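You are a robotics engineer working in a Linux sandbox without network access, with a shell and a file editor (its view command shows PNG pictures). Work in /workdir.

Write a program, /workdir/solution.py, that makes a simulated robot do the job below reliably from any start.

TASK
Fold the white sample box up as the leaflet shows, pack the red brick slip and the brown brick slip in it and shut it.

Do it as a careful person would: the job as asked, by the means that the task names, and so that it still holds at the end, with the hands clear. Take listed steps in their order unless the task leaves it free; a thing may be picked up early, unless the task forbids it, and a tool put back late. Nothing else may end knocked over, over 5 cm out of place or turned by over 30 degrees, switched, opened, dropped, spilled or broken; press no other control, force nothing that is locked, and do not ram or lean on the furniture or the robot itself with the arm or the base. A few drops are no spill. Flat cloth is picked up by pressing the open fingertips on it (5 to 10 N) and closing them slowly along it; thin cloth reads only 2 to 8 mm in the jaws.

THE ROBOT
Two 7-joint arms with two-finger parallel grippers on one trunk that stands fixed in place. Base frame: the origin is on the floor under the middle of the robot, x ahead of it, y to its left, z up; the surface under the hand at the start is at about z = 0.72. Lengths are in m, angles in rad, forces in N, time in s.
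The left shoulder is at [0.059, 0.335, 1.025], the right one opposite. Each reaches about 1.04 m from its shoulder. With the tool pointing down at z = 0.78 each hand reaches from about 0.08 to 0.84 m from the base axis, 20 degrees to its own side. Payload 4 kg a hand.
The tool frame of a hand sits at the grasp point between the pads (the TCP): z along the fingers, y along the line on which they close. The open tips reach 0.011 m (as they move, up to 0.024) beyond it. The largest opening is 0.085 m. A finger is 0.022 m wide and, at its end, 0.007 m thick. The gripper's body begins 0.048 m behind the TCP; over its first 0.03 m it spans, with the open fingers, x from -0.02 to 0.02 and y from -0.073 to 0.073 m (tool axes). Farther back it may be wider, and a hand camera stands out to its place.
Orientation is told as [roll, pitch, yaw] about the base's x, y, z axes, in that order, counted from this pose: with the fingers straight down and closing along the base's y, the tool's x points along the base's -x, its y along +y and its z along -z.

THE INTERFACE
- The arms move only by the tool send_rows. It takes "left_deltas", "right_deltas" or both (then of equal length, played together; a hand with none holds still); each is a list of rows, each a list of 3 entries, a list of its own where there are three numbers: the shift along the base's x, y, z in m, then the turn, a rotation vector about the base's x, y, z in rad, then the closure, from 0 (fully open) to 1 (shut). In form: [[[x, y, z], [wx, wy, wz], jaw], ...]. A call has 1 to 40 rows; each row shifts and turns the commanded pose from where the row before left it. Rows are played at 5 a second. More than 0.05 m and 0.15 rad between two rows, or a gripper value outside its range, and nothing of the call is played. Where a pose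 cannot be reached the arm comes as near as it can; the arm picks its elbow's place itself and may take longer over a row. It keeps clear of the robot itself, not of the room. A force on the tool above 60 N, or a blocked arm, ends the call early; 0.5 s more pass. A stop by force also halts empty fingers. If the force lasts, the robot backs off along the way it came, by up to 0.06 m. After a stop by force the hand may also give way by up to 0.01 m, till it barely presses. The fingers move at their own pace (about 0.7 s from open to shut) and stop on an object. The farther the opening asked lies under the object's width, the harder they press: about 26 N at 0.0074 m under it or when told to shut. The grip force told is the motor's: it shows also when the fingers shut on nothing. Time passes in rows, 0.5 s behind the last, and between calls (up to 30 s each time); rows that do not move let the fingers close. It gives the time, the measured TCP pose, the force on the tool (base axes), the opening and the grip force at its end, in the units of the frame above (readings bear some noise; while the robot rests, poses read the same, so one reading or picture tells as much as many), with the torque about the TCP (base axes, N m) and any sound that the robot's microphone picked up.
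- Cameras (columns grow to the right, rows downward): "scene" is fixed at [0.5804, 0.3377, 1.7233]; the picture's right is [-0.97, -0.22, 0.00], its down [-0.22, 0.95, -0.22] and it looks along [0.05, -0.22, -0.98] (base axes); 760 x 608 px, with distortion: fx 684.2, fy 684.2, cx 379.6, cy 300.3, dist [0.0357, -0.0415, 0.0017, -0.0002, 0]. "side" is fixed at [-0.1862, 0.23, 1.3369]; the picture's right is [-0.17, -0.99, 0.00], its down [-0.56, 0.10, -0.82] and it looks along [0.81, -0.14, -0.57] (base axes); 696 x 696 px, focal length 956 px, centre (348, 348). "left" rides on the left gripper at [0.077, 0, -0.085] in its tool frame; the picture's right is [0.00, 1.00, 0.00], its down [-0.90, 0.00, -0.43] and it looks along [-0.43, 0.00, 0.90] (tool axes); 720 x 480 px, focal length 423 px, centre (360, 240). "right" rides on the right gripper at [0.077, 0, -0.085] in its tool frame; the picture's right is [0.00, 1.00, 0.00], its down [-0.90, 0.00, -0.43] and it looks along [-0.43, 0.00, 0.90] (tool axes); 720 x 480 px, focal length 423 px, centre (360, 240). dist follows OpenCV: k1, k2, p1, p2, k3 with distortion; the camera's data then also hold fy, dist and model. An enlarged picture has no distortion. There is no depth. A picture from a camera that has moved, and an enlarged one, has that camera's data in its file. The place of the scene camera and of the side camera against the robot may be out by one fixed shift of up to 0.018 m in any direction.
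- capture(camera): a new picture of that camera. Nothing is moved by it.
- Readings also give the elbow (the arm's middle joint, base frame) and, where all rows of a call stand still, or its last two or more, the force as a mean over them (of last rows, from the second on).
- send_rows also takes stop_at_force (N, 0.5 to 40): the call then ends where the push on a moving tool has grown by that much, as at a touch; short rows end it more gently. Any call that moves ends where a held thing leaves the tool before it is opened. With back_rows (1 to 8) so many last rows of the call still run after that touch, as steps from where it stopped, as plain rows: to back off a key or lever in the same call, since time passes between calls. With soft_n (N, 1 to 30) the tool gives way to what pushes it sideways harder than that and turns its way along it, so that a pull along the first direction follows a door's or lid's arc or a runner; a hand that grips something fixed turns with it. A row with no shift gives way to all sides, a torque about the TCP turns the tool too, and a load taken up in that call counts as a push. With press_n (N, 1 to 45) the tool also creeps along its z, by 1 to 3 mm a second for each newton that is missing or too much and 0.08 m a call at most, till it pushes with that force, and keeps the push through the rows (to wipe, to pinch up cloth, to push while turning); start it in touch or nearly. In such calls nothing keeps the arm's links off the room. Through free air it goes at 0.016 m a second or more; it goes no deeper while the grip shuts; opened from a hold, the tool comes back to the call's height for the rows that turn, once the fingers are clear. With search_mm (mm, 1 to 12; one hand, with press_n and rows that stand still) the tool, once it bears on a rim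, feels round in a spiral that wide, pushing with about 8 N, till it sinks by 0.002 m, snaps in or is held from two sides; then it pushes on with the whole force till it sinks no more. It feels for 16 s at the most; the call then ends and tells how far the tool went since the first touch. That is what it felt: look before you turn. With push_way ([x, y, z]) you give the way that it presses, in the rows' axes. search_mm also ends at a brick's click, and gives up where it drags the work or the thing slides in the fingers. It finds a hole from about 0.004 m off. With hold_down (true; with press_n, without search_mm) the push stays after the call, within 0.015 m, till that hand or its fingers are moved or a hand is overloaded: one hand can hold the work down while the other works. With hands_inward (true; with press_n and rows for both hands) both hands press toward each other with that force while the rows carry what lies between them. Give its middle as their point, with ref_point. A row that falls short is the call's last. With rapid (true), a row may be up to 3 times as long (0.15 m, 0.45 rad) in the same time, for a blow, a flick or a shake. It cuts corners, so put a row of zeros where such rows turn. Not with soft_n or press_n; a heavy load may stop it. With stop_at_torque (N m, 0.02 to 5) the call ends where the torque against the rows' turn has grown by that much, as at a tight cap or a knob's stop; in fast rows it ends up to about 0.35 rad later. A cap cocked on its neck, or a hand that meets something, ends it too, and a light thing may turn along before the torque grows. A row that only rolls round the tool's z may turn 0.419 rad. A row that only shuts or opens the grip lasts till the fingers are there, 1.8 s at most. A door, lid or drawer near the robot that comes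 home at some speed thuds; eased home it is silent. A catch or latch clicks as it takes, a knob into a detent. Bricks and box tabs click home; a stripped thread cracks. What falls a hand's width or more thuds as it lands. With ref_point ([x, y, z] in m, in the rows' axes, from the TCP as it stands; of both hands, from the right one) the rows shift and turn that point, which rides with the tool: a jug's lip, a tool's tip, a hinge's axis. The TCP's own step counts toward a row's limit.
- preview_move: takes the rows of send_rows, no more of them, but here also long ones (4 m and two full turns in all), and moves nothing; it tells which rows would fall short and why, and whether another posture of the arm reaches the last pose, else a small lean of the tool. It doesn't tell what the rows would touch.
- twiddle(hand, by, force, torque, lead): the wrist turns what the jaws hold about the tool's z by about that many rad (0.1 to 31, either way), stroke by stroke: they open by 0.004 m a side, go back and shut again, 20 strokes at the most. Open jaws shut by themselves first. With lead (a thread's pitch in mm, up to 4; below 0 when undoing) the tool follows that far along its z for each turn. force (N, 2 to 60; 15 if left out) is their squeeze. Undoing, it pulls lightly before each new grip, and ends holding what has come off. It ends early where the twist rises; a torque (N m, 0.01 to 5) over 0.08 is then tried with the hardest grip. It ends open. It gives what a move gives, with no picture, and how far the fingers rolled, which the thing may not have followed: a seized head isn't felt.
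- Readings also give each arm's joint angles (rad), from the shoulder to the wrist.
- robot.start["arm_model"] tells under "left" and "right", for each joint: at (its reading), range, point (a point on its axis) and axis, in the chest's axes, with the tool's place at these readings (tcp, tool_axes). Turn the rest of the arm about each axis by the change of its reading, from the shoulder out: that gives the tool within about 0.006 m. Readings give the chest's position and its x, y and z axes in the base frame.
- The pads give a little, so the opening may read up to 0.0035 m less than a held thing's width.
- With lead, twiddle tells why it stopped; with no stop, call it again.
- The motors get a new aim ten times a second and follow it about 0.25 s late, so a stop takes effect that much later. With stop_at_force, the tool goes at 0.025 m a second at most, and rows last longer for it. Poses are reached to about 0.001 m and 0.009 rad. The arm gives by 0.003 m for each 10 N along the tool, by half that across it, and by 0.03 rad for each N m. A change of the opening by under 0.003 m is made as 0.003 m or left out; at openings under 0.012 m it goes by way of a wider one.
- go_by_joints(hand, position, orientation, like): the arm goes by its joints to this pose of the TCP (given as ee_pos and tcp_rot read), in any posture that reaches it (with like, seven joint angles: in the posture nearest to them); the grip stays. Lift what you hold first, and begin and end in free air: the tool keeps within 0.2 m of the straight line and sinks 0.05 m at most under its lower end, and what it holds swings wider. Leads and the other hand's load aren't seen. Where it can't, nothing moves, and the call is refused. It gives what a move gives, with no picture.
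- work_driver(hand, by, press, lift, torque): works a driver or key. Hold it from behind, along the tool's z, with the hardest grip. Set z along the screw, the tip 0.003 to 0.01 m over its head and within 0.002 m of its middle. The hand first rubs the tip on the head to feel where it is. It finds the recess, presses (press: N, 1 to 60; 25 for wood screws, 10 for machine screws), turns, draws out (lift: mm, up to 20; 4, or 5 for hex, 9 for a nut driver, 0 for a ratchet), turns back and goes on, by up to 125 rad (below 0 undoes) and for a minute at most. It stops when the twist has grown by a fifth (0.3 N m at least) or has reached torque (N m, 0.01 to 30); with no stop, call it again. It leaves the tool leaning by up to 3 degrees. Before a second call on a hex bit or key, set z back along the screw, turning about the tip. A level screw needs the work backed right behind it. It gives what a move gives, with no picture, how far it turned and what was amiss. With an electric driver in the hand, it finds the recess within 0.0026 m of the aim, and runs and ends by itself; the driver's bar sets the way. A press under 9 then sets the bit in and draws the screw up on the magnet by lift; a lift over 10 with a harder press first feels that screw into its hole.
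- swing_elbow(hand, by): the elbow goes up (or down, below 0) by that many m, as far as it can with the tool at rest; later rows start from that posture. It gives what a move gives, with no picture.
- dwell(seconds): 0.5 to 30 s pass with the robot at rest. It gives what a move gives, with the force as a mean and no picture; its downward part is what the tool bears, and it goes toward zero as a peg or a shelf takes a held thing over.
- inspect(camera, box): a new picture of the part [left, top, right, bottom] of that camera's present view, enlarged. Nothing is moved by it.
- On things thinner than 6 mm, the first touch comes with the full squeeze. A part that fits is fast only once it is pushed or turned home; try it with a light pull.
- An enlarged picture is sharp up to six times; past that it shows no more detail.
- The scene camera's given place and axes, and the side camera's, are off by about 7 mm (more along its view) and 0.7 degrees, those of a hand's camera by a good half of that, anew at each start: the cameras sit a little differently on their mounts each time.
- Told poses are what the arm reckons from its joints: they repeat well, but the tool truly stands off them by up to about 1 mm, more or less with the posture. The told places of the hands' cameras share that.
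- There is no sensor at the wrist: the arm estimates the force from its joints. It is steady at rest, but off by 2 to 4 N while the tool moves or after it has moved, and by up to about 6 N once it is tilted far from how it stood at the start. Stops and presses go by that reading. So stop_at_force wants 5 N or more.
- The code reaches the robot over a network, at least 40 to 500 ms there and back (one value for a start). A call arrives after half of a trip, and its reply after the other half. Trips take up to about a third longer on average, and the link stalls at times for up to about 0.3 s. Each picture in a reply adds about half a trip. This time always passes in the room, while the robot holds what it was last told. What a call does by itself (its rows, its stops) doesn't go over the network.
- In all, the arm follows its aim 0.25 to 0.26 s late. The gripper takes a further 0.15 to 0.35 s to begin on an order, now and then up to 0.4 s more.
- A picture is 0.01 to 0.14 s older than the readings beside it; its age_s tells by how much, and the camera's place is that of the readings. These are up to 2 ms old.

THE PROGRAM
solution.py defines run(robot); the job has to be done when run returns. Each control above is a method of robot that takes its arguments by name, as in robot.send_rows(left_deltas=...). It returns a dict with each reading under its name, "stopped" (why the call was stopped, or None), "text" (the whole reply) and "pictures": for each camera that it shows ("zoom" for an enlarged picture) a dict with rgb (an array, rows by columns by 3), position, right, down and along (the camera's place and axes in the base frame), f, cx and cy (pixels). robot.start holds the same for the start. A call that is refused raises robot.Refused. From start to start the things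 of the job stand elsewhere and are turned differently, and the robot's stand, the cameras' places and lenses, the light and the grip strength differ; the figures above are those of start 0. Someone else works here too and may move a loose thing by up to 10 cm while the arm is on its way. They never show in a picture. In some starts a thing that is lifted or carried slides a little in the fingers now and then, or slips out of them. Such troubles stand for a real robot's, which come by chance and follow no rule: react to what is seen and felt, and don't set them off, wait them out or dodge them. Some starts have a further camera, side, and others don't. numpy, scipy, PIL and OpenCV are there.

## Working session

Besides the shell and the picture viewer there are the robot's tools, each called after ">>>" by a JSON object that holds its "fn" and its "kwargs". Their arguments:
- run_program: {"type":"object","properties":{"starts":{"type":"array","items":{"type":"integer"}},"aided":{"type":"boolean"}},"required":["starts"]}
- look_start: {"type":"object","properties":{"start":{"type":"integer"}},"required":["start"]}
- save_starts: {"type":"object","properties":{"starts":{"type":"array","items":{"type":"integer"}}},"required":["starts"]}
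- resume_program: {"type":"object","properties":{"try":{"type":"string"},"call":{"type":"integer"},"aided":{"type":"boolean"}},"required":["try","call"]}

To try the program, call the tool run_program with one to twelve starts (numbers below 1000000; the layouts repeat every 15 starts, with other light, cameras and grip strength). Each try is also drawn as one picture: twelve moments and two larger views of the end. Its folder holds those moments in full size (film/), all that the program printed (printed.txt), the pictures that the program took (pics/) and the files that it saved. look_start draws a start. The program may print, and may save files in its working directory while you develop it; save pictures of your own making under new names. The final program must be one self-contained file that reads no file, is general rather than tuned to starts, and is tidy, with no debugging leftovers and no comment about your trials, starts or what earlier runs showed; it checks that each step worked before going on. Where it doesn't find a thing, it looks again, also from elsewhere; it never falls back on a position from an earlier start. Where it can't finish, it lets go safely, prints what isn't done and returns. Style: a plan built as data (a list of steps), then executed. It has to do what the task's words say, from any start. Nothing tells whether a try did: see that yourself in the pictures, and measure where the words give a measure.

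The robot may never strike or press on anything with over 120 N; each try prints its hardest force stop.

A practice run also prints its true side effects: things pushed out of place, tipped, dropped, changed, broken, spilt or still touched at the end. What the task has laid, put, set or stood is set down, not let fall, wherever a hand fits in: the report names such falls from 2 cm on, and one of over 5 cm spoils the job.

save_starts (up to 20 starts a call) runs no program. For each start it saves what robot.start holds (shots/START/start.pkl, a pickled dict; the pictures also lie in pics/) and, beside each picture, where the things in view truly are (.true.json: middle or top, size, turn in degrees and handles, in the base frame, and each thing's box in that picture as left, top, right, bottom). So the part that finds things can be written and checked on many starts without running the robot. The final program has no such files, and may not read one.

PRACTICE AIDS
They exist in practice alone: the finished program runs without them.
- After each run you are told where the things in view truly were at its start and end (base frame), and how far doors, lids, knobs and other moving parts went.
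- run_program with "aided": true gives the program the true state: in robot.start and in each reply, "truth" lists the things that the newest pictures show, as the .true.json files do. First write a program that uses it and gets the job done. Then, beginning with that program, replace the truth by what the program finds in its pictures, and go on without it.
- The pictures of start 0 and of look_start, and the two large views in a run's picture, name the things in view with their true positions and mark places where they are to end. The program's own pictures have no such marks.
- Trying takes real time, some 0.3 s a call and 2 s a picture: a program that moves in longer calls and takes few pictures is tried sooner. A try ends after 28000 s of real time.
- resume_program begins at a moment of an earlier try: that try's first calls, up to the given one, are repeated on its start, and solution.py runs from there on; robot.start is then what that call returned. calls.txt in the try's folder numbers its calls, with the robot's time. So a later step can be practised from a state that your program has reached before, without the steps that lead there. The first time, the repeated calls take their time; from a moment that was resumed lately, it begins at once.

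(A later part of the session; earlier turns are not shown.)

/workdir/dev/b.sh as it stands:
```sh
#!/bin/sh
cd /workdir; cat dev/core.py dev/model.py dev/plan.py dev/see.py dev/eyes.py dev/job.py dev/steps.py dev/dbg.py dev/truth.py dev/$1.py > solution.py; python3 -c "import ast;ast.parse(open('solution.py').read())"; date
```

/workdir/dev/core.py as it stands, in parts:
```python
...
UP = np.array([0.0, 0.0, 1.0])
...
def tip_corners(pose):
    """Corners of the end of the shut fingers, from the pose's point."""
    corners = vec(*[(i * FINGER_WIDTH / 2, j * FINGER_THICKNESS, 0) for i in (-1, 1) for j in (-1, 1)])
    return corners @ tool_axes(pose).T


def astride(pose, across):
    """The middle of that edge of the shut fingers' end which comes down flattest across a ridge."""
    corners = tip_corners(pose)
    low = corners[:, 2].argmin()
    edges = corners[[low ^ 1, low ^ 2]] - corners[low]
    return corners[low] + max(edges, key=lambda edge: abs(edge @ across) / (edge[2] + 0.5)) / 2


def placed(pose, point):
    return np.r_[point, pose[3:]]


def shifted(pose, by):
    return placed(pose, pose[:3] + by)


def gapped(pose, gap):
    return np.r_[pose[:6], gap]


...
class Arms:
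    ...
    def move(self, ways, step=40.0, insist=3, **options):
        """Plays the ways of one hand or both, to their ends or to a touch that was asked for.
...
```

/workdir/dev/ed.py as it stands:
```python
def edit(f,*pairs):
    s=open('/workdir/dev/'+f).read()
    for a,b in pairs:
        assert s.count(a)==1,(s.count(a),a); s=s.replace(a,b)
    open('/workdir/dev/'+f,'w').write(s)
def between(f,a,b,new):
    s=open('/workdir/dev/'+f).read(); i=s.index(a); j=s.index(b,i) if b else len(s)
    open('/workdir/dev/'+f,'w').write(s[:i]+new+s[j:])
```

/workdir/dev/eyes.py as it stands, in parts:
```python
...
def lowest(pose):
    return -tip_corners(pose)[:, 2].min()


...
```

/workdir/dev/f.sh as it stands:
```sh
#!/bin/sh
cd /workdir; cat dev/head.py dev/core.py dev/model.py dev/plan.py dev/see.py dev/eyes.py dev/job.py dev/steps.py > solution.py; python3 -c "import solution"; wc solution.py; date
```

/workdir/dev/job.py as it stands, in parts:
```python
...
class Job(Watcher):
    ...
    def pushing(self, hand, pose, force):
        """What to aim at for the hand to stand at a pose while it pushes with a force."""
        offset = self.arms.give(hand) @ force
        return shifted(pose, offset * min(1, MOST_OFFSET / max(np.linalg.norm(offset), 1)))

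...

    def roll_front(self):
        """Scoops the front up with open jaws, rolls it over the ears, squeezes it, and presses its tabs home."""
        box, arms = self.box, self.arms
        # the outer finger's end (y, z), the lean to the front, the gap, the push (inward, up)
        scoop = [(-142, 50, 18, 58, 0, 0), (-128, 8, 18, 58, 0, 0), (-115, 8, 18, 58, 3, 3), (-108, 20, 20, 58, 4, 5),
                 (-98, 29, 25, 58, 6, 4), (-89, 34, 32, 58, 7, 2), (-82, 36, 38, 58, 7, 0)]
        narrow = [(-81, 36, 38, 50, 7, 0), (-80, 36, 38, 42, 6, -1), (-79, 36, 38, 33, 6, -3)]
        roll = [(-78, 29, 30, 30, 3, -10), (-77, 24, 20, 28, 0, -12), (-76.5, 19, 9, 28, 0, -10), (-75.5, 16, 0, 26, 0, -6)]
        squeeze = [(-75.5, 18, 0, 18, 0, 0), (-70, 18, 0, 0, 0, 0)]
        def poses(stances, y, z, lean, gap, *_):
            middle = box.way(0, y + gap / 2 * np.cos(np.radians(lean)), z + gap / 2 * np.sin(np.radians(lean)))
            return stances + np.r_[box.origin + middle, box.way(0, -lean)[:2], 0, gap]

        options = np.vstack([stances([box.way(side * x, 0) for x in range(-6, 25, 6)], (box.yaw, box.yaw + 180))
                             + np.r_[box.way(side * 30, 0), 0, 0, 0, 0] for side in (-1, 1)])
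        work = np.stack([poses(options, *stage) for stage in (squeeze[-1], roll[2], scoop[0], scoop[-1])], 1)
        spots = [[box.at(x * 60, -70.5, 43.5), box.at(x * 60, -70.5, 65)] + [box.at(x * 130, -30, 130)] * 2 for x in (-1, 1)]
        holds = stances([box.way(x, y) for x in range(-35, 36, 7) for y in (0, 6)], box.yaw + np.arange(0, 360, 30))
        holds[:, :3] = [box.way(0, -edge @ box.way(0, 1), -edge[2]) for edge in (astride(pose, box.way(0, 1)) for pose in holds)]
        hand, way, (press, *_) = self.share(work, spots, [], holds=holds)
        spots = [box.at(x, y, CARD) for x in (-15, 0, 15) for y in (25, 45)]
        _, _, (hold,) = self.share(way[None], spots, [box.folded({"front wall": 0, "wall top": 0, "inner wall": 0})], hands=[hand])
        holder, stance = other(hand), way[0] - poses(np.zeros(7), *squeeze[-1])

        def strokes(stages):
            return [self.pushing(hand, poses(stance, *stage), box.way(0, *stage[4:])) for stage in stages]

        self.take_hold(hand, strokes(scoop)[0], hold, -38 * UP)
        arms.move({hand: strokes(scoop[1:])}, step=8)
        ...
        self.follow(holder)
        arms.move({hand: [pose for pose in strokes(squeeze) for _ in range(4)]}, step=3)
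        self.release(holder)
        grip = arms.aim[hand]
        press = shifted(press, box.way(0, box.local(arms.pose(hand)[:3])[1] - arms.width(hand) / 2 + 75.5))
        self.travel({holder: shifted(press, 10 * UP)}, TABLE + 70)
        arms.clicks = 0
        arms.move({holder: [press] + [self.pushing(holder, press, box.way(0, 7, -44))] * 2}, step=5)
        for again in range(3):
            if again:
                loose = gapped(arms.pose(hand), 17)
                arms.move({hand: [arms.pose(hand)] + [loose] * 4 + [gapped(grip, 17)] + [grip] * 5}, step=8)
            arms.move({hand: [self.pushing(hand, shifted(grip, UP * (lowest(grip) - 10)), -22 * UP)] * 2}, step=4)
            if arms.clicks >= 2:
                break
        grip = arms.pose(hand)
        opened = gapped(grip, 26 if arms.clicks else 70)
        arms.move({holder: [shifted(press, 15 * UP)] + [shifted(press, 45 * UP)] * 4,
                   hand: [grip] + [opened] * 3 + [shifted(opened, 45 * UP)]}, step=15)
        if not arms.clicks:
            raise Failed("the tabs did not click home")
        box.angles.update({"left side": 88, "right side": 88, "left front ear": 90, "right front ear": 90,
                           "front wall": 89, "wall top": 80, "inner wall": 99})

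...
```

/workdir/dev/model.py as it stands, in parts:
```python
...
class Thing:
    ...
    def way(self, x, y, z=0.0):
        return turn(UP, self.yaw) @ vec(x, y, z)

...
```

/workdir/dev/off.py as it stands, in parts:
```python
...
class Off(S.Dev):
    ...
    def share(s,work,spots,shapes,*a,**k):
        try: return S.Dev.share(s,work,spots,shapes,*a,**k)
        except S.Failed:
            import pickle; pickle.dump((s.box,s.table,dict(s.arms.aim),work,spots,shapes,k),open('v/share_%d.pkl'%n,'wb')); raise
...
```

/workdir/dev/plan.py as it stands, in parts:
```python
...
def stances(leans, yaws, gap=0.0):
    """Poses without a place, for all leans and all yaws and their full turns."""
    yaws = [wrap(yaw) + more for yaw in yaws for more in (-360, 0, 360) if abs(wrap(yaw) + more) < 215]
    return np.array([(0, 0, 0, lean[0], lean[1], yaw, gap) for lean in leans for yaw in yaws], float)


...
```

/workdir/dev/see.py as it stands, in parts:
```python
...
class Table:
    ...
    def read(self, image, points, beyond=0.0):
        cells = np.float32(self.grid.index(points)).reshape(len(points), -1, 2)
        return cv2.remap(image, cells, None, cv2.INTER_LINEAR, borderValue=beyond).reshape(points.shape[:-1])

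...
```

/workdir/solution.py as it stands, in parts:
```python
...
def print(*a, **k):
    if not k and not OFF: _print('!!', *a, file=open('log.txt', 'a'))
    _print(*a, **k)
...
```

```bash
cd /workdir; python3 - <<'E'
import sys; sys.path.insert(0,'dev'); from ed import *
between('core.py','def astride','def placed','''def flattest_edge(pose, across):
    """The ends, in order along a way, of that lower edge of the shut fingers which runs that way most nearly level."""
    corners = tip_corners(pose)
    low = corners[:, 2].argmin()
    edge = max(corners[[low ^ 1, low ^ 2]] - corners[low], key=lambda edge: abs(edge @ across) / (edge[2] + 0.5))
    return sorted([corners[low], corners[low] + edge], key=lambda end: end @ across)


''')
edit('job.py',('''        holds = stances([box.way(x, y) for x in range(-35, 36, 7) for y in (0, 6)], box.yaw + np.arange(0, 360, 30))
        holds[:, :3] = [box.way(0, -edge @ box.way(0, 1), -edge[2]) for edge in (astride(pose, box.way(0, 1)) for pose in holds)]
        hand, way, (press, *_) = self.share(work, spots, [], holds=holds)
''','''        hand, way, (press, *_) = self.share(work, spots, [], holds=self.wall_presses())
'''),
('''    def roll_front(self):''','''    def wall_presses(self):
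        """Ways to stand the shut fingers across the front wall so that they bear on its inner edge."""
        box, presses = self.box, []
        inward, leans = box.way(0, 1), [box.way(x, y) for x in range(-35, 36, 7) for y in (0, 6, 12)]
        for pose in stances(leans, box.yaw + np.arange(0, 360, 30)):
            outer, inner = flattest_edge(pose, inward)
            if -0.02 < (outer - inner)[2] / ((inner - outer) @ inward) < 0.33:
                presses.append(shifted(pose, -box.way(0, (outer + inner) @ inward, (outer + inner)[2]) / 2))
        return np.array(presses)

    def roll_front(self):'''))
between('job.py','        for again in range(3):','        grip = arms.pose(hand)\n        opened','''        for _ in range(4):
            arms.move({hand: [self.pushing(hand, shifted(grip, UP * (lowest(grip) - 10)), -22 * UP)] * 2}, step=4)
            arms.move({hand: [arms.pose(hand)] + [gapped(arms.pose(hand), 17)] * 5}, step=8)
            if arms.clicks >= 2:
                break
            arms.move({hand: [gapped(grip, 17)] + [grip] * 5}, step=8)
''')
E
dev/b.sh e2; (OMP_NUM_THREADS=1 python3 dev/off.py "range(0,8)" v > /tmp/o1.txt 2>&1 &) ; OMP_NUM_THREADS=1 python3 dev/off.py "range(8,15)" v > /tmp/o2.txt 2>&1; sleep 25; cat /tmp/o1.txt /tmp/o2.txt | grep -E "^[0-9]|^!!|  travel|share.*hold \[-?60,-" | cut -c1-200
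```

```text
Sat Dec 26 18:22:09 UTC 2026
0 cpu 9 robot 387 end [560,114,-38]
  share right [30,-70,18] [15,-10,-33] hold [-60,-67,45] [-8,13,87] room 36
1 cpu 11 robot 400 end [559,36,-66]
  share left [-30,-70,18] [-4,17,104] hold [60,-67,45] [9,-12,-16] room 36
2 cpu 9 robot 398 end [580,121,-73]
  share right [30,-70,18] [5,-17,-73] hold [-60,-67,45] [2,15,47] room 36
3 cpu 11 robot 418 end [562,109,-40]
  share right [30,-70,18] [9,-16,-60] hold [-60,-67,45] [-2,15,-120] room 36
4 cpu 10 robot 433 end [576,127,-38]
  share right [30,-70,18] [11,-14,-53] hold [-60,-67,45] [-4,15,-113] room 36
5 cpu 10 robot 409 end [551,170,-58]
  share right [30,-70,18] [5,-11,-63] hold [-60,-65,46] [-4,21,147] room 39
6 cpu 11 robot 411 end [565,87,-62]
  share right [30,-70,18] [18,-16,-42] hold [-60,-67,44] [-5,5,-102] room 35
7 cpu 10 robot 407 end [553,199,-53]
  share right [30,-70,18] [11,-4,-18] hold [-60,-65,47] [-20,6,-168] room 40
8 cpu 10 robot 414 end [570,111,-38]
  travel room 6 approach; at end: between 20 things [111,247] ease [-13,24]
  share right [30,-70,18] [4,-11,-68] hold [-60,-65,46] [-2,22,142] room 39
9 cpu 10 robot 418 end [573,137,-57]
  share right [30,-70,18] [12,-13,-47] hold [-60,-67,45] [-5,14,-107] room 36
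10 cpu 12 robot 385 end [559,117,-57]
  share right [30,-70,18] [2,-6,-67] hold [-60,-70,49] [0,30,113] room 34
11 cpu 11 robot 415 end [557,155,-32]
  share right [30,-70,18] [4,-11,-72] hold [-60,-65,47] [-6,20,138] room 40
12 cpu 11 robot 401 end [585,121,-37]
  share right [30,-70,18] [13,-12,-42] hold [-60,-67,45] [-6,14,-102] room 36
13 cpu 10 robot 404 end [589,85,-92]
  share right [30,-70,18] [-2,-18,-97] hold [-60,-67,45] [8,13,23] room 36
14 cpu 9 robot 424 end [615,160,-42]
  share right [30,-70,18] [7,-9,-52] hold [-60,-76,48] [-3,24,98] room 35
```

```bash
cd /workdir
dev/f.sh; python3 - <<'E'
import ast,re,collections
src=open('solution.py').read(); t=ast.parse(src)
names=collections.Counter(re.findall(r'\w+',src))
for n in ast.walk(t):
    if isinstance(n,(ast.FunctionDef,ast.ClassDef)) and names[n.name]<2: print('unused',n.name)
    if isinstance(n,ast.Name) and isinstance(n.ctx,ast.Store) and names[n.id]<2: print('unused var',n.id)
    if isinstance(n,ast.FunctionDef):
        st={m.id for m in ast.walk(n) if isinstance(m,ast.Name) and isinstance(m.ctx,ast.Store)}|{a.arg for a in n.args.args}
        ld={m.id for m in ast.walk(n) if isinstance(m,ast.Name) and isinstance(m.ctx,ast.Load)}
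        u=st-ld-{'_','self'}
        if u: print('unused local',n.name,u)
print([sum(len(l)>k for l in src.split('\n')) for k in (120,125,130,140)])
E
cd dev; grep -n '.\{121,\}' core.py model.py plan.py see.py eyes.py steps.py | cut -c1-200; python3 -c "import black" ; python3 -c "import autopep8"
```

```text
 1872 12685 98522 solution.py
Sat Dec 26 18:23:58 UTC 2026
unused run
unused local plain {'flat'}
[53, 31, 16, 2]
core.py:235:                balls += [fingers, (fingers[2:] + fingers[:-2]) / 2, fingers[:2] + np.r_[tool_axes(pose) @ (6, 0, 8), -5]]
model.py:69:    return np.vstack([np.pad(normals, ((0, 0), (0, 1))), UP, -UP]), np.r_[(normals * corners).sum(1), thickness / 2, thickness / 2]
model.py:132:        return [(rotation, middle, symmetric([(self.LENGTH / 2, -self.WIDTH / 2), (self.LENGTH / 2, self.WIDTH / 2)]), self.HEIGHT)]
plan.py:39:    limits = [(712 - span[..., 0]) / 2, span[..., 0] - 330, 104 - bend, 158 - abs(roll), 165 - abs(twist), 1.5 * (stoop - 6)]
see.py:16:        self.focal, self.centre = vec(picture["f"], picture.get("fy", picture["f"])), vec(picture["cx"], picture["cy"]) - 0.5
see.py:87:    stencil, field = Grid(thing.origin, 1.15 * size + 3 * band * cell, cell), Grid(thing.origin, reach + 1.15 * size, cell)
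see.py:97:            total, weight = (cv2.filter2D(image, -1, kernel, borderType=cv2.BORDER_CONSTANT)[inner, inner] for image in (plan, known))
see.py:148:        """For each point: how sharply a feature drops within reach of it (below 0: bare table), and how many pixels outward."""
see.py:154:        profile = np.mean([sample(feature, lines + side * self.tangent[:, None]) for side in np.linspace(-2.5, 2.5, 5)], 0)
see.py:192:        values = least_squares(lambda v: np.r_[misses(v), v / doubts], values, loss="cauchy", f_scale=max(reach / 5, 0.6), max_nfev=12).x
see.py:198:    """Finds how far the panels of a way have come along it, and how far each is off it; in doubt they stay as believed."""
see.py:206:    steps = [a + (b - a) * share for a, b in zip(keys, keys[1:]) for share in np.linspace(0, 1, int(abs(b - a).sum() / 4) + 1)]
see.py:209:        bends = [np.clip(best.angles[name] + by, min(way[name]), max(way[name])) for by in sorted(range(-30, 31, 3), key=abs)]
see.py:239:    card, table = (sample(view.hue, view.project(outline.points(box.slabs()) + step * outline.away)[None]) for step in (-14, 14))
see.py:270:            slip, good, bad = fit(views, lambda view: slipness(view, colour), slip, (10, 6, 4), loose=slip.angles if pitch or roll else ())
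see.py:321:            _, leaflet = search(view, lambda points: self.read(self.plan, points, np.nan), leaflet, reach, yaws, cell, 3)
see.py:333:    return fit(views, faces, box, (5, 3, 3), loose=[name for name in PANELS if name in [*way, *free] and abs(box.angles[name]) > 3])
see.py:337:    """Places the box by the panels that have not been worked on, and measures it; searches around where that goes badly."""
eyes.py:39:        cost = abs(poses[:, 0, 5] - self.arms.aim[hand][5]) / 200 - np.minimum(ease, 15) / 10 - np.minimum(room, 20) / 10
eyes.py:124:                swerves = {h: size * random.random() * random.uniform((-1, 0, 0), (0.3, 1, 0.7)) * (1, side_of(h), 1) for h in HANDS}
eyes.py:199:            yaws = [yaw for yaw in range(-180, 181, 30) if side * heading(yaw)[1] > -0.6 and not (turned and abs(wrap(yaw - now)) < 130)]
eyes.py:221:        rim = np.vstack([rough.on(name, along_outline(PANELS[name][3], 14)[0]) for name in PANELS if name not in ("floor", "lid")])
eyes.py:242:            self.slips[colour] = Slip(slip.origin + UP * CARD * self.box.plain(self.box.local(slip.origin)[:2]), slip.yaw)
eyes.py:248:            if colour in self.slips or any(self.spot_slip(colour, [view], vec(500, 0), 380, roll) for view in self.wide_views()):
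eyes.py:259:            points = [shape.on(name, along_outline(PANELS[name][3], 14)[0]) for shape in (shapes[0], shapes[-1]) for name in way or ["floor"]]
eyes.py:266:            score, rough = max((find_box(wide, shape, 170, range(-48, 49, 6)) for shape in shapes), key=lambda found: found[0])Traceback (most recent call last):
  File "<string>", line 1, in <module>
    import black
ModuleNotFoundError: No module named 'black'
Traceback (most recent call last):
  File "<string>", line 1, in <module>
    import autopep8
ModuleNotFoundError: No module named 'autopep8'
```

```bash
cd /workdir; ls dev; wc -l dev/*.py solution.py; cat dev/f.sh dev/b.sh; grep -c '.\{121,\}' dev/{core,model,plan,see,eyes,job,steps}.py
```

```text
b.sh
c1.py
c2.py
c3.py
c4.py
c5.py
c6.py
c7.py
c8.py
c9.py
core.py
core_063.bak
core_066.bak
core_069.bak
dbg.py
drop.py
e1.py
e10.py
e2.py
e3.py
e4.py
e5.py
e6.py
e7.py
e8.py
e9.py
ed.py
el.py
el2.py
er.py
ex.py
eyes.py
eyes_056.bak
eyes_060.bak
eyes_063.bak
eyes_066.bak
eyes_069.bak
f.sh
fake.py
fitc.py
geo.py
head.py
job.py
job_054.bak
job_056.bak
job_060.bak
job_063.bak
job_066.bak
job_069.bak
job_iwcrease.bak
job_wtcrease.bak
lib0.py
m.py
maps.py
mk.py
model.py
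model_054.bak
model_066.bak
model_069.bak
off.py
plan.py
plan_066.bak
plan_069.bak
poses.pkl
reg.py
rp.py
see.py
see_056.bak
see_060.bak
see_063.bak
see_066.bak
see_069.bak
sheet.py
steps.py
steps_063.bak
steps_066.bak
steps_069.bak
sw.py
sw2.py
t1.py
t2.py
top.py
truth.py
vis.py
    41 dev/c1.py
     7 dev/c2.py
     6 dev/c3.py
    24 dev/c4.py
    27 dev/c5.py
     7 dev/c6.py
    15 dev/c7.py
    21 dev/c8.py
     7 dev/c9.py
   240 dev/core.py
    23 dev/dbg.py
    18 dev/drop.py
     8 dev/e1.py
    10 dev/e10.py
     2 dev/e2.py
    14 dev/e3.py
     4 dev/e4.py
     4 dev/e5.py
    17 dev/e6.py
     9 dev/e7.py
     6 dev/e8.py
     6 dev/e9.py
     8 dev/ed.py
     7 dev/el.py
    11 dev/el2.py
    24 dev/er.py
    18 dev/ex.py
   293 dev/eyes.py
    20 dev/fake.py
    25 dev/fitc.py
    25 dev/geo.py
     6 dev/head.py
   626 dev/job.py
    50 dev/lib0.py
    11 dev/m.py
    14 dev/maps.py
    24 dev/mk.py
   185 dev/model.py
    52 dev/off.py
    77 dev/plan.py
    18 dev/reg.py
    19 dev/rp.py
   348 dev/see.py
    20 dev/sheet.py
    97 dev/steps.py
    20 dev/sw.py
     7 dev/sw2.py
    20 dev/t1.py
    18 dev/t2.py
    10 dev/top.py
    77 dev/truth.py
    16 dev/vis.py
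  1872 solution.py
  4534 total
#!/bin/sh
cd /workdir; cat dev/head.py dev/core.py dev/model.py dev/plan.py dev/see.py dev/eyes.py dev/job.py dev/steps.py > solution.py; python3 -c "import solution"; wc solution.py; date
#!/bin/sh
cd /workdir; cat dev/core.py dev/model.py dev/plan.py dev/see.py dev/eyes.py dev/job.py dev/steps.py dev/dbg.py dev/truth.py dev/$1.py > solution.py; python3 -c "import ast;ast.parse(open('solution.py').read())"; date
dev/core.py:1
dev/model.py:2
dev/plan.py:1
dev/see.py:14
dev/eyes.py:8
dev/job.py:27
dev/steps.py:0
```

```bash
cd /workdir; cat dev/head.py dev/core.py dev/model.py
```

```text
"""Folds the white sample box, packs the two brick slips in it and shuts it.

The box is a model of hinged panels that is fitted to the cameras' pictures. For each fold one hand
holds the box down while the other bends a panel; PLAN, at the end, lists the steps and their checks.
Lengths are in mm, angles in degrees and forces in N.
"""
import collections
import copy
import functools
import itertools
import re

import numpy as np
import cv2
from scipy.optimize import least_squares
from scipy.spatial.transform import Rotation

HANDS = ("left", "right")
UP = np.array([0.0, 0.0, 1.0])


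class Failed(Exception):
    """A step did not work out."""


def other(hand):
    return HANDS[hand == "left"]


def side_of(hand):
    return 1 if hand == "left" else -1


def vec(*values):
    return np.array(values, float)


def unit(v):
    return v / np.maximum(np.linalg.norm(v, axis=-1, keepdims=True), 1e-9)


def heading(degrees):
    a = np.radians(degrees)
    return np.stack([np.cos(a), np.sin(a), np.zeros_like(a)], -1)


def turn(axis, degrees):
    return cv2.Rodrigues(np.asarray(axis, float) * np.radians(degrees))[0]


def wrap(degrees):
    return (degrees + 180.0) % 360.0 - 180.0


# ---------------------------------------------------------------- the hand
# A pose is [x, y, z, lean x, lean y, yaw, gap]: the point between the ends of the fingers, the way
# in which the hand leans from there, the side on which its camera stands, and the jaws' opening.

OPEN = 85.0
FINGER_WIDTH, FINGER_THICKNESS = 22.0, 7.0
JOINT_STIFFNESS = vec(875, 875, 875, 875, 330, 330, 330)


def finger_length(gap):
    """How far the fingers end beyond the TCP; they swing on links as they open."""
    return np.sqrt(57.15 ** 2 - (np.asarray(gap) / 2 - 4.9) ** 2) * 0.964 - 31.3


def tool_axes(pose):
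    pose = np.asarray(pose, float)
    flat = pose.reshape(-1, 7)
    x = heading(flat[:, 5])
    upright = np.stack([x, np.cross(-UP, x), np.broadcast_to(-UP, x.shape)], -1)
    lean = np.radians(np.stack([-flat[:, 4], flat[:, 3], 0 * flat[:, 3]], -1))
    return (Rotation.from_rotvec(lean).as_matrix() @ upright).reshape(pose.shape[:-1] + (3, 3))


def pose_of(point, axes, near, gap):
    """The pose with these tool axes whose yaw is the nearest to a given one."""
    lean = unit(-axes[:2, 2]) * np.degrees(np.arccos(np.clip(-axes[2, 2], -1, 1)))
    x = Rotation.from_rotvec(np.radians([lean[1], -lean[0], 0])).apply(axes[:, 0])
    return np.r_[point, lean, near + wrap(np.degrees(np.arctan2(x[1], x[0])) - near), gap]


def swung(pose, centre, rotation):
    return pose_of(centre + rotation @ (pose[:3] - centre), rotation @ tool_axes(pose), pose[5], pose[6])


def tcp_of(pose):
    return pose[..., :3] - tool_axes(pose)[..., 2] * finger_length(pose[..., 6:7])


def tip_corners(pose):
    """Corners of the end of the shut fingers, from the pose's point."""
    corners = vec(*[(i * FINGER_WIDTH / 2, j * FINGER_THICKNESS, 0) for i in (-1, 1) for j in (-1, 1)])
    return corners @ tool_axes(pose).T


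def flattest_edge(pose, across):
    """The ends, in order along a way, of that lower edge of the shut fingers which runs that way most nearly level."""
    corners = tip_corners(pose)
    low = corners[:, 2].argmin()
    edge = max(corners[[low ^ 1, low ^ 2]] - corners[low], key=lambda edge: abs(edge @ across) / (edge[2] + 0.5))
    return sorted([corners[low], corners[low] + edge], key=lambda end: end @ across)


def placed(pose, point):
    return np.r_[point, pose[3:]]


def shifted(pose, by):
    return placed(pose, pose[:3] + by)


def gapped(pose, gap):
    return np.r_[pose[:6], gap]


def jaws_only(pose, gap):
    """The hand stays where it is; a row that does no more than this waits for the fingers."""
    return gapped(shifted(pose, tool_axes(pose)[:, 2] * (finger_length(gap) - finger_length(pose[6]))), gap)


class Arms:
    """Moves the hands along lists of poses and keeps what they last read."""

    def __init__(self, robot):
        self.robot = robot
        self.reply = robot.start
        self.aim, self.clicks = {}, 0
        self.settle(*HANDS)

    def pose(self, hand):
        axes = Rotation.from_euler("xyz", self.reply[hand + "_tcp_rot"]).as_matrix() @ np.diag([-1.0, 1.0, -1.0])
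        tcp = 1000 * vec(*self.reply[hand + "_ee_pos"])
        gap = self.aim[hand][6] if hand in self.aim else min(self.width(hand), OPEN)
        roll = np.degrees(self.reply[hand + "_joint angles"][6])
        near = self.aim[hand][5] if hand in self.aim else (-roll if hand == "left" else roll)
        return pose_of(tcp + axes[:, 2] * finger_length(gap), axes, near, gap)

    def force(self, hand):
        return vec(*self.reply[hand + "_contact_force"])

    def width(self, hand):
        return 1000 * self.reply[hand + "_width"]

    def give(self, hand):
        """How far the finger ends yield to a force on them, in mm per N."""
        model = self.robot.start["arm_model"][hand]
        points, axes = np.array(model["point"] + [model["tcp"]]), unit(np.array(model["axis"]))
        for i, change in enumerate(vec(*self.reply[hand + "_joint angles"]) - model["at"]):
            rotation = turn(axes[i], np.degrees(change))
            points[i + 1:] = (points[i + 1:] - points[i]) @ rotation.T + points[i]
            axes[i + 1:] = axes[i + 1:] @ rotation.T
        along = tool_axes(self.aim[hand])[:, 2]
        levers = np.cross(axes, points[7] + along * finger_length(0) / 1000 - points[:7])
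        return 1000 * levers.T @ (levers / JOINT_STIFFNESS[:, None]) + 0.25 * np.outer(along, along)

    def settle(self, *hands):
        """Counts further moves from where the hands stand."""
        for hand in hands:
            self.aim[hand] = self.pose(hand)

    @staticmethod
    def samples(start, ways, step):
        """The poses at the rows' ends; both hands come to their next goals together."""
        poses = {hand: [start[hand]] for hand in ways}
        for goals in zip(*ways.values()):
            legs = [(poses[hand][-1], goal) for hand, goal in zip(ways, goals)]
            length = max(np.linalg.norm(tcp_of(b) - tcp_of(a)) for a, b in legs)
            angle = max(np.linalg.norm((b - a)[3:5]) + abs(b[5] - a[5]) for a, b in legs)
            count = int(np.ceil(max(length / step, angle / 8.3, 1e-3)))
            for hand, (a, b) in zip(ways, legs):
                poses[hand] += [a + (b - a) * (i + 1) / count for i in range(count)]
        return {hand: np.array(p) for hand, p in poses.items()}

    @staticmethod
    def rows(poses):
        axes = tool_axes(poses)
        shifts = np.diff(tcp_of(poses), axis=0) / 1000
        turns = Rotation.from_matrix(axes[1:] @ axes[:-1].transpose(0, 2, 1)).as_rotvec()
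        jaws = np.clip(1 - poses[1:, 6] / OPEN, 0, 1)
        return [[s.tolist(), t.tolist(), float(j)] for s, t, j in zip(shifts, turns, jaws)]

    def move(self, ways, step=40.0, insist=3, **options):
        """Plays the ways of one hand or both, to their ends or to a touch that was asked for.

        insist: how often to go on where card has only slipped along between the jaws.
        """
        poses = self.samples(self.aim, ways, step)
        count = max(len(p) for p in poses.values())
        for first in range(0, count - 1, 40):
            part = {hand: p[first:first + 41] for hand, p in poses.items()}
            self.reply = self.robot.send_rows(**{h + "_deltas": self.rows(p) for h, p in part.items()}, **options)
            self.aim.update({hand: p[-1] for hand, p in part.items()})
            self.clicks += self.reply["text"].count("click")
            stop = self.reply["stopped"] or ""
            if stop or "as far as the arm can" in self.reply["text"]:
                aim, row = dict(self.aim), re.search(r"row (\d+)", stop)
                self.settle(*(HANDS if stop else ways))
                if "stop_at_force" in options:
                    return
                if not insist or "left the tool" not in stop:
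                    raise Failed(stop or "a hand could not get there")
                done = min(first + int(row.group(1)) if row else first + 40, count - 1)
                rest = {h: list(poses[h][done:]) if h in poses else [aim[h]] * (count - done) for h in HANDS}
                return self.move(rest, step * 1.01, insist - 1, **options)

    def straighten(self, hand):
        """Takes the arm of an upright hand by its joints to the posture with the elbow on top."""
        line = self.aim[hand][:3] - SHOULDERS[hand]
        side, ahead = side_of(hand), np.degrees(np.arctan2(line[1], line[0]))
        like = np.radians([-side * ahead, 30, 0, 70, 0, 80, side * (ahead - self.aim[hand][5])])
        self.reply = self.robot.go_by_joints(hand=hand, position=list(self.reply[hand + "_ee_pos"]),
                                             orientation=list(self.reply[hand + "_tcp_rot"]), like=like.tolist())
        self.settle(hand)

    def raise_elbows(self, hands):
        """Swings elbows that have drifted to the side back on top, where the plans take them to be."""
        for hand in hands:
            top = posture(hand, self.pose(hand))[0][-1]
            if np.linalg.norm(1000 * vec(*self.reply[hand + "_elbow"]) - top) > 65:
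                self.reply = self.robot.swing_elbow(hand=hand, by=0.15)

    def lower(self, hand, pose):
        """Lowers a hand to a pose, or till it bears on something; gives by how much it stays above the pose."""
        for _ in range(2):
            self.move({hand: [pose]}, step=5, stop_at_force=11)
            if self.pose(hand)[2] < pose[2] + 6:
                break
        return self.pose(hand)[2] - pose[2]

    def balls(self, camera):
        """Centres and radii of balls that cover what a camera may see of the hands and arms as they stand."""
        balls = []
        for hand in HANDS:
            pose = self.pose(hand)
            centres = posture(hand, pose)[0][:len(BALLS)]
            if hand == camera:
                fingers = np.c_[centres, BALLS[:, 3] + 3][:2 * len(FINGER_BALLS)]
                balls += [fingers, (fingers[2:] + fingers[:-2]) / 2, fingers[:2] + np.r_[tool_axes(pose) @ (6, 0, 8), -5]]
                continue
            elbow = 1000 * vec(*self.reply[hand + "_elbow"])
            arm = np.vstack([np.linspace(centres[WRIST_BALL], elbow, 7), np.linspace(elbow, SHOULDERS[hand], 9)])
            balls += [np.c_[centres, BALLS[:, 3] + 4], np.c_[arm, [62] * len(arm)]]
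        return np.vstack(balls)


# ---------------------------------------------------------------- the things
# The box's frame: origin on the table under the middle of the floor, y toward the lid, x to the right.
# Each panel: its parent, the way out from its hinge, the hinge's distance that way, its flat outline.

TABLE = 720.0
CARD = 3.0
CREASE = 250.0
SLIPS = ("red", "brown")


def mirrored(outline):
    return [(-x, y) for x, y in reversed(outline)]


def symmetric(half):
    return half + mirrored(half)


SIDE = [(81.5, -70.6), (121, -70.6), (121, 70.6), (81.5, 70.6)]
FRONT_EAR = [(84.5, -70.6), (84.5, -120), (109.5, -120), (119, -99.5), (119, -70.6)]
BACK_EAR = [(84.5, 70.6), (119, 70.6), (119, 95.5), (109, 116.2), (84.5, 116.2)]
WING = [(77.2, 118.5), (84, 120.4), (93, 128), (101.4, 140), (107.3, 152), (107.3, 232.3), (77.2, 243.8)]
PANELS = {
    "floor": (None, None, None, symmetric([(81.5, -74), (81.5, 74)])),
    "right side": ("floor", (1, 0), 81.5, SIDE),
    "left side": ("floor", (-1, 0), 81.5, mirrored(SIDE)),
    "right front ear": ("right side", (0, -1), 70.6, FRONT_EAR),
    "left front ear": ("left side", (0, -1), 70.6, mirrored(FRONT_EAR)),
    "right back ear": ("right side", (0, 1), 70.6, BACK_EAR),
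    "left back ear": ("left side", (0, 1), 70.6, mirrored(BACK_EAR)),
    "front wall": ("floor", (0, -1), 74.0, symmetric([(83.5, -113.3), (83.5, -74)])),
    "wall top": ("front wall", (0, -1), 113.3, symmetric([(79, -120), (79, -113.3)])),
    "inner wall": ("wall top", (0, -1), 120.0,
                   symmetric([(28, -156.5), (30, -159.5), (59, -159.5), (61, -156.5), (76, -156.5), (79, -120)])),
    "back wall": ("floor", (0, 1), 74.0, symmetric([(81.5, 74), (81.5, 113.2)])),
    "lid": ("back wall", (0, 1), 113.2, symmetric([(77.2, 113.2), (77.2, 251.2)])),
    "right lid wing": ("lid", (1, 0), 77.2, WING),
    "left lid wing": ("lid", (-1, 0), 77.2, mirrored(WING)),
    "lid flap": ("lid", (0, 1), 251.2, symmetric([(71, 251.2), (60, 281)])),
}


def along_outline(outline, spacing):
    """Points spread along a closed outline, and the outward normals there."""
    corners = np.array(outline, float)
    points, normals = [], []
    for a, b in zip(corners, np.roll(corners, -1, 0)):
        count = max(int(np.linalg.norm(b - a) / spacing + 0.5), 1)
        points += [a + (b - a) * (i + 0.5) / count for i in range(count)]
        normals += [unit(vec(b[1] - a[1], a[0] - b[0]))] * count
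    return np.array(points), np.array(normals)


@functools.lru_cache(None)
def rim(outline, thickness):
    """Points along the edges of both faces of a slab, and the way that the edge runs at each."""
    points, normals = along_outline(outline, 7)
    return (np.vstack([np.c_[points, [face * thickness / 2] * len(points)] for face in (-1, 1)]),
            np.tile(np.cross(UP, np.c_[normals, [0] * len(points)]), (2, 1)))


@functools.lru_cache(None)
def bounds(outline, thickness):
    """The outward normals of the planes that bound a slab, and how far out they lie."""
    corners = cv2.convexHull(np.float32(outline))[:, 0]
    normals = (np.roll(corners, -1, 0) - corners)[:, ::-1] * (1, -1)
    return np.vstack([np.pad(normals, ((0, 0), (0, 1))), UP, -UP]), np.r_[(normals * corners).sum(1), thickness / 2, thickness / 2]


@functools.lru_cache(None)
def blank():
    """The flat box short of its cut edges, in cells of a quarter of a millimetre around the middle one."""
    cells = np.zeros((2401, 2401), np.uint8)
    for *_, outline in PANELS.values():
        cv2.fillPoly(cells, [np.int32(4 * np.array(outline) + 1200.5)], 1)
    return cv2.erode(cells, np.ones((3, 3))) > 0


class Thing:
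    """Something made of slabs, each a rotation, a shift, a flat outline and a thickness."""
    JOINTS = ()

    def __init__(self, origin, yaw, angles=None):
        self.origin, self.yaw = np.array(origin, float), float(yaw)
        self.angles = {**dict.fromkeys(self.JOINTS, 0.0), **(angles or {})}

    def folded(self, angles):
        return type(self)(self.origin, self.yaw, {**self.angles, **angles})

    def moved(self, x, y, yaw=0.0):
        thing = copy.copy(self)
        thing.origin, thing.yaw = self.origin + (x, y, 0), self.yaw + yaw
        return thing

    def way(self, x, y, z=0.0):
        return turn(UP, self.yaw) @ vec(x, y, z)

    def at(self, x, y, z=0.0):
        return self.origin + self.way(x, y, z)

    def local(self, points):
        return (points - self.origin) @ turn(UP, self.yaw)

    def plain(self, flat):
        return True

    def solids(self):
        """The corners of each slab."""
        return [np.array([(x, y, z) for x, y in outline for z in (-thickness / 2, thickness / 2)]) @ rotation.T + shift
                for rotation, shift, outline, thickness in self.slabs()]

    def edges(self):
        """Points along the upper edges of all slabs."""
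        return np.vstack([along_outline(outline, 14)[0] @ rotation[:, :2].T + shift + UP * thickness / 2
                          for rotation, shift, outline, thickness in self.slabs()])

    def standing(self):
        points = self.edges()
        return points[points[:, 2] > TABLE + 9.5]


class Slip(Thing):
    """Its origin lies under its middle, as low as its lowest corner."""
    LENGTH, WIDTH, HEIGHT = 92.0, 50.0, 20.0
    JOINTS = ("pitch", "roll")

    def slabs(self):
        rotation = turn(UP, self.yaw) @ turn((0, 1, 0), self.angles["pitch"]) @ turn((1, 0, 0), self.angles["roll"])
        middle = self.origin + UP * (abs(rotation[2]) @ (self.LENGTH, self.WIDTH, self.HEIGHT)) / 2
        return [(rotation, middle, symmetric([(self.LENGTH / 2, -self.WIDTH / 2), (self.LENGTH / 2, self.WIDTH / 2)]), self.HEIGHT)]

    def face(self):
        """The way that its upper face looks."""
        normal = self.slabs()[0][0][:, 2]
        return normal * np.copysign(1, normal[2])


class Leaflet(Thing):
    """Its origin is the middle of its foot; it faces along its -y and leans back."""
    WIDTH, SLOPE, LEAN = 420.0, 293.0, 25.0

    def slabs(self):
        rotation = turn(UP, self.yaw) @ turn((1, 0, 0), 90 - self.LEAN)
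        return [(rotation, self.origin, symmetric([(self.WIDTH / 2, 0), (self.WIDTH / 2, self.SLOPE)]), 1.0)]

    def distance(self, points):
        """From its face and from all that is behind it."""
        x, up, ahead = np.moveaxis((points - self.origin) @ self.slabs()[0][0], -1, 0)
        return np.linalg.norm(np.maximum([abs(x) - self.WIDTH / 2, up - self.SLOPE, ahead], 0), axis=0)


class Box(Thing):
    """Where the box lies and how far each panel is folded."""
    JOINTS = tuple(PANELS)

    def plain(self, flat):
        x, y = np.int32(np.clip(4 * flat + 1200.5, 0, 2400)).T
        return blank()[y, x]

    @staticmethod
    def family(names):
        """The numbers of these panels and of all that hang on them."""
        names = set(names)
        for name, (parent, *_) in PANELS.items():
            names |= {name} if parent in names else set()
        return [i for i, name in enumerate(PANELS) if name in names]

    def frames(self):
        """For each panel the rotation and shift that take its flat points (z = 0 in mid-card) into the room."""
        frames = {"floor": (turn(UP, self.yaw), self.origin + UP * CARD / 2)}
        for name, (parent, out, distance, _) in PANELS.items():
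            if parent:
                rotation, shift = frames[parent]
                hinge, fold = vec(*out, 0) * distance, turn((out[1], -out[0], 0), self.angles[name])
                frames[name] = rotation @ fold, shift + rotation @ (hinge - fold @ hinge)
        return frames

    def on(self, name, points, height=0.0):
        rotation, shift = self.frames()[name]
        return np.asarray(points, float) @ rotation[:, :2].T + rotation[:, 2] * height + shift

    def slabs(self):
        return [(*frame, PANELS[name][3], CARD) for name, frame in self.frames().items()]
```

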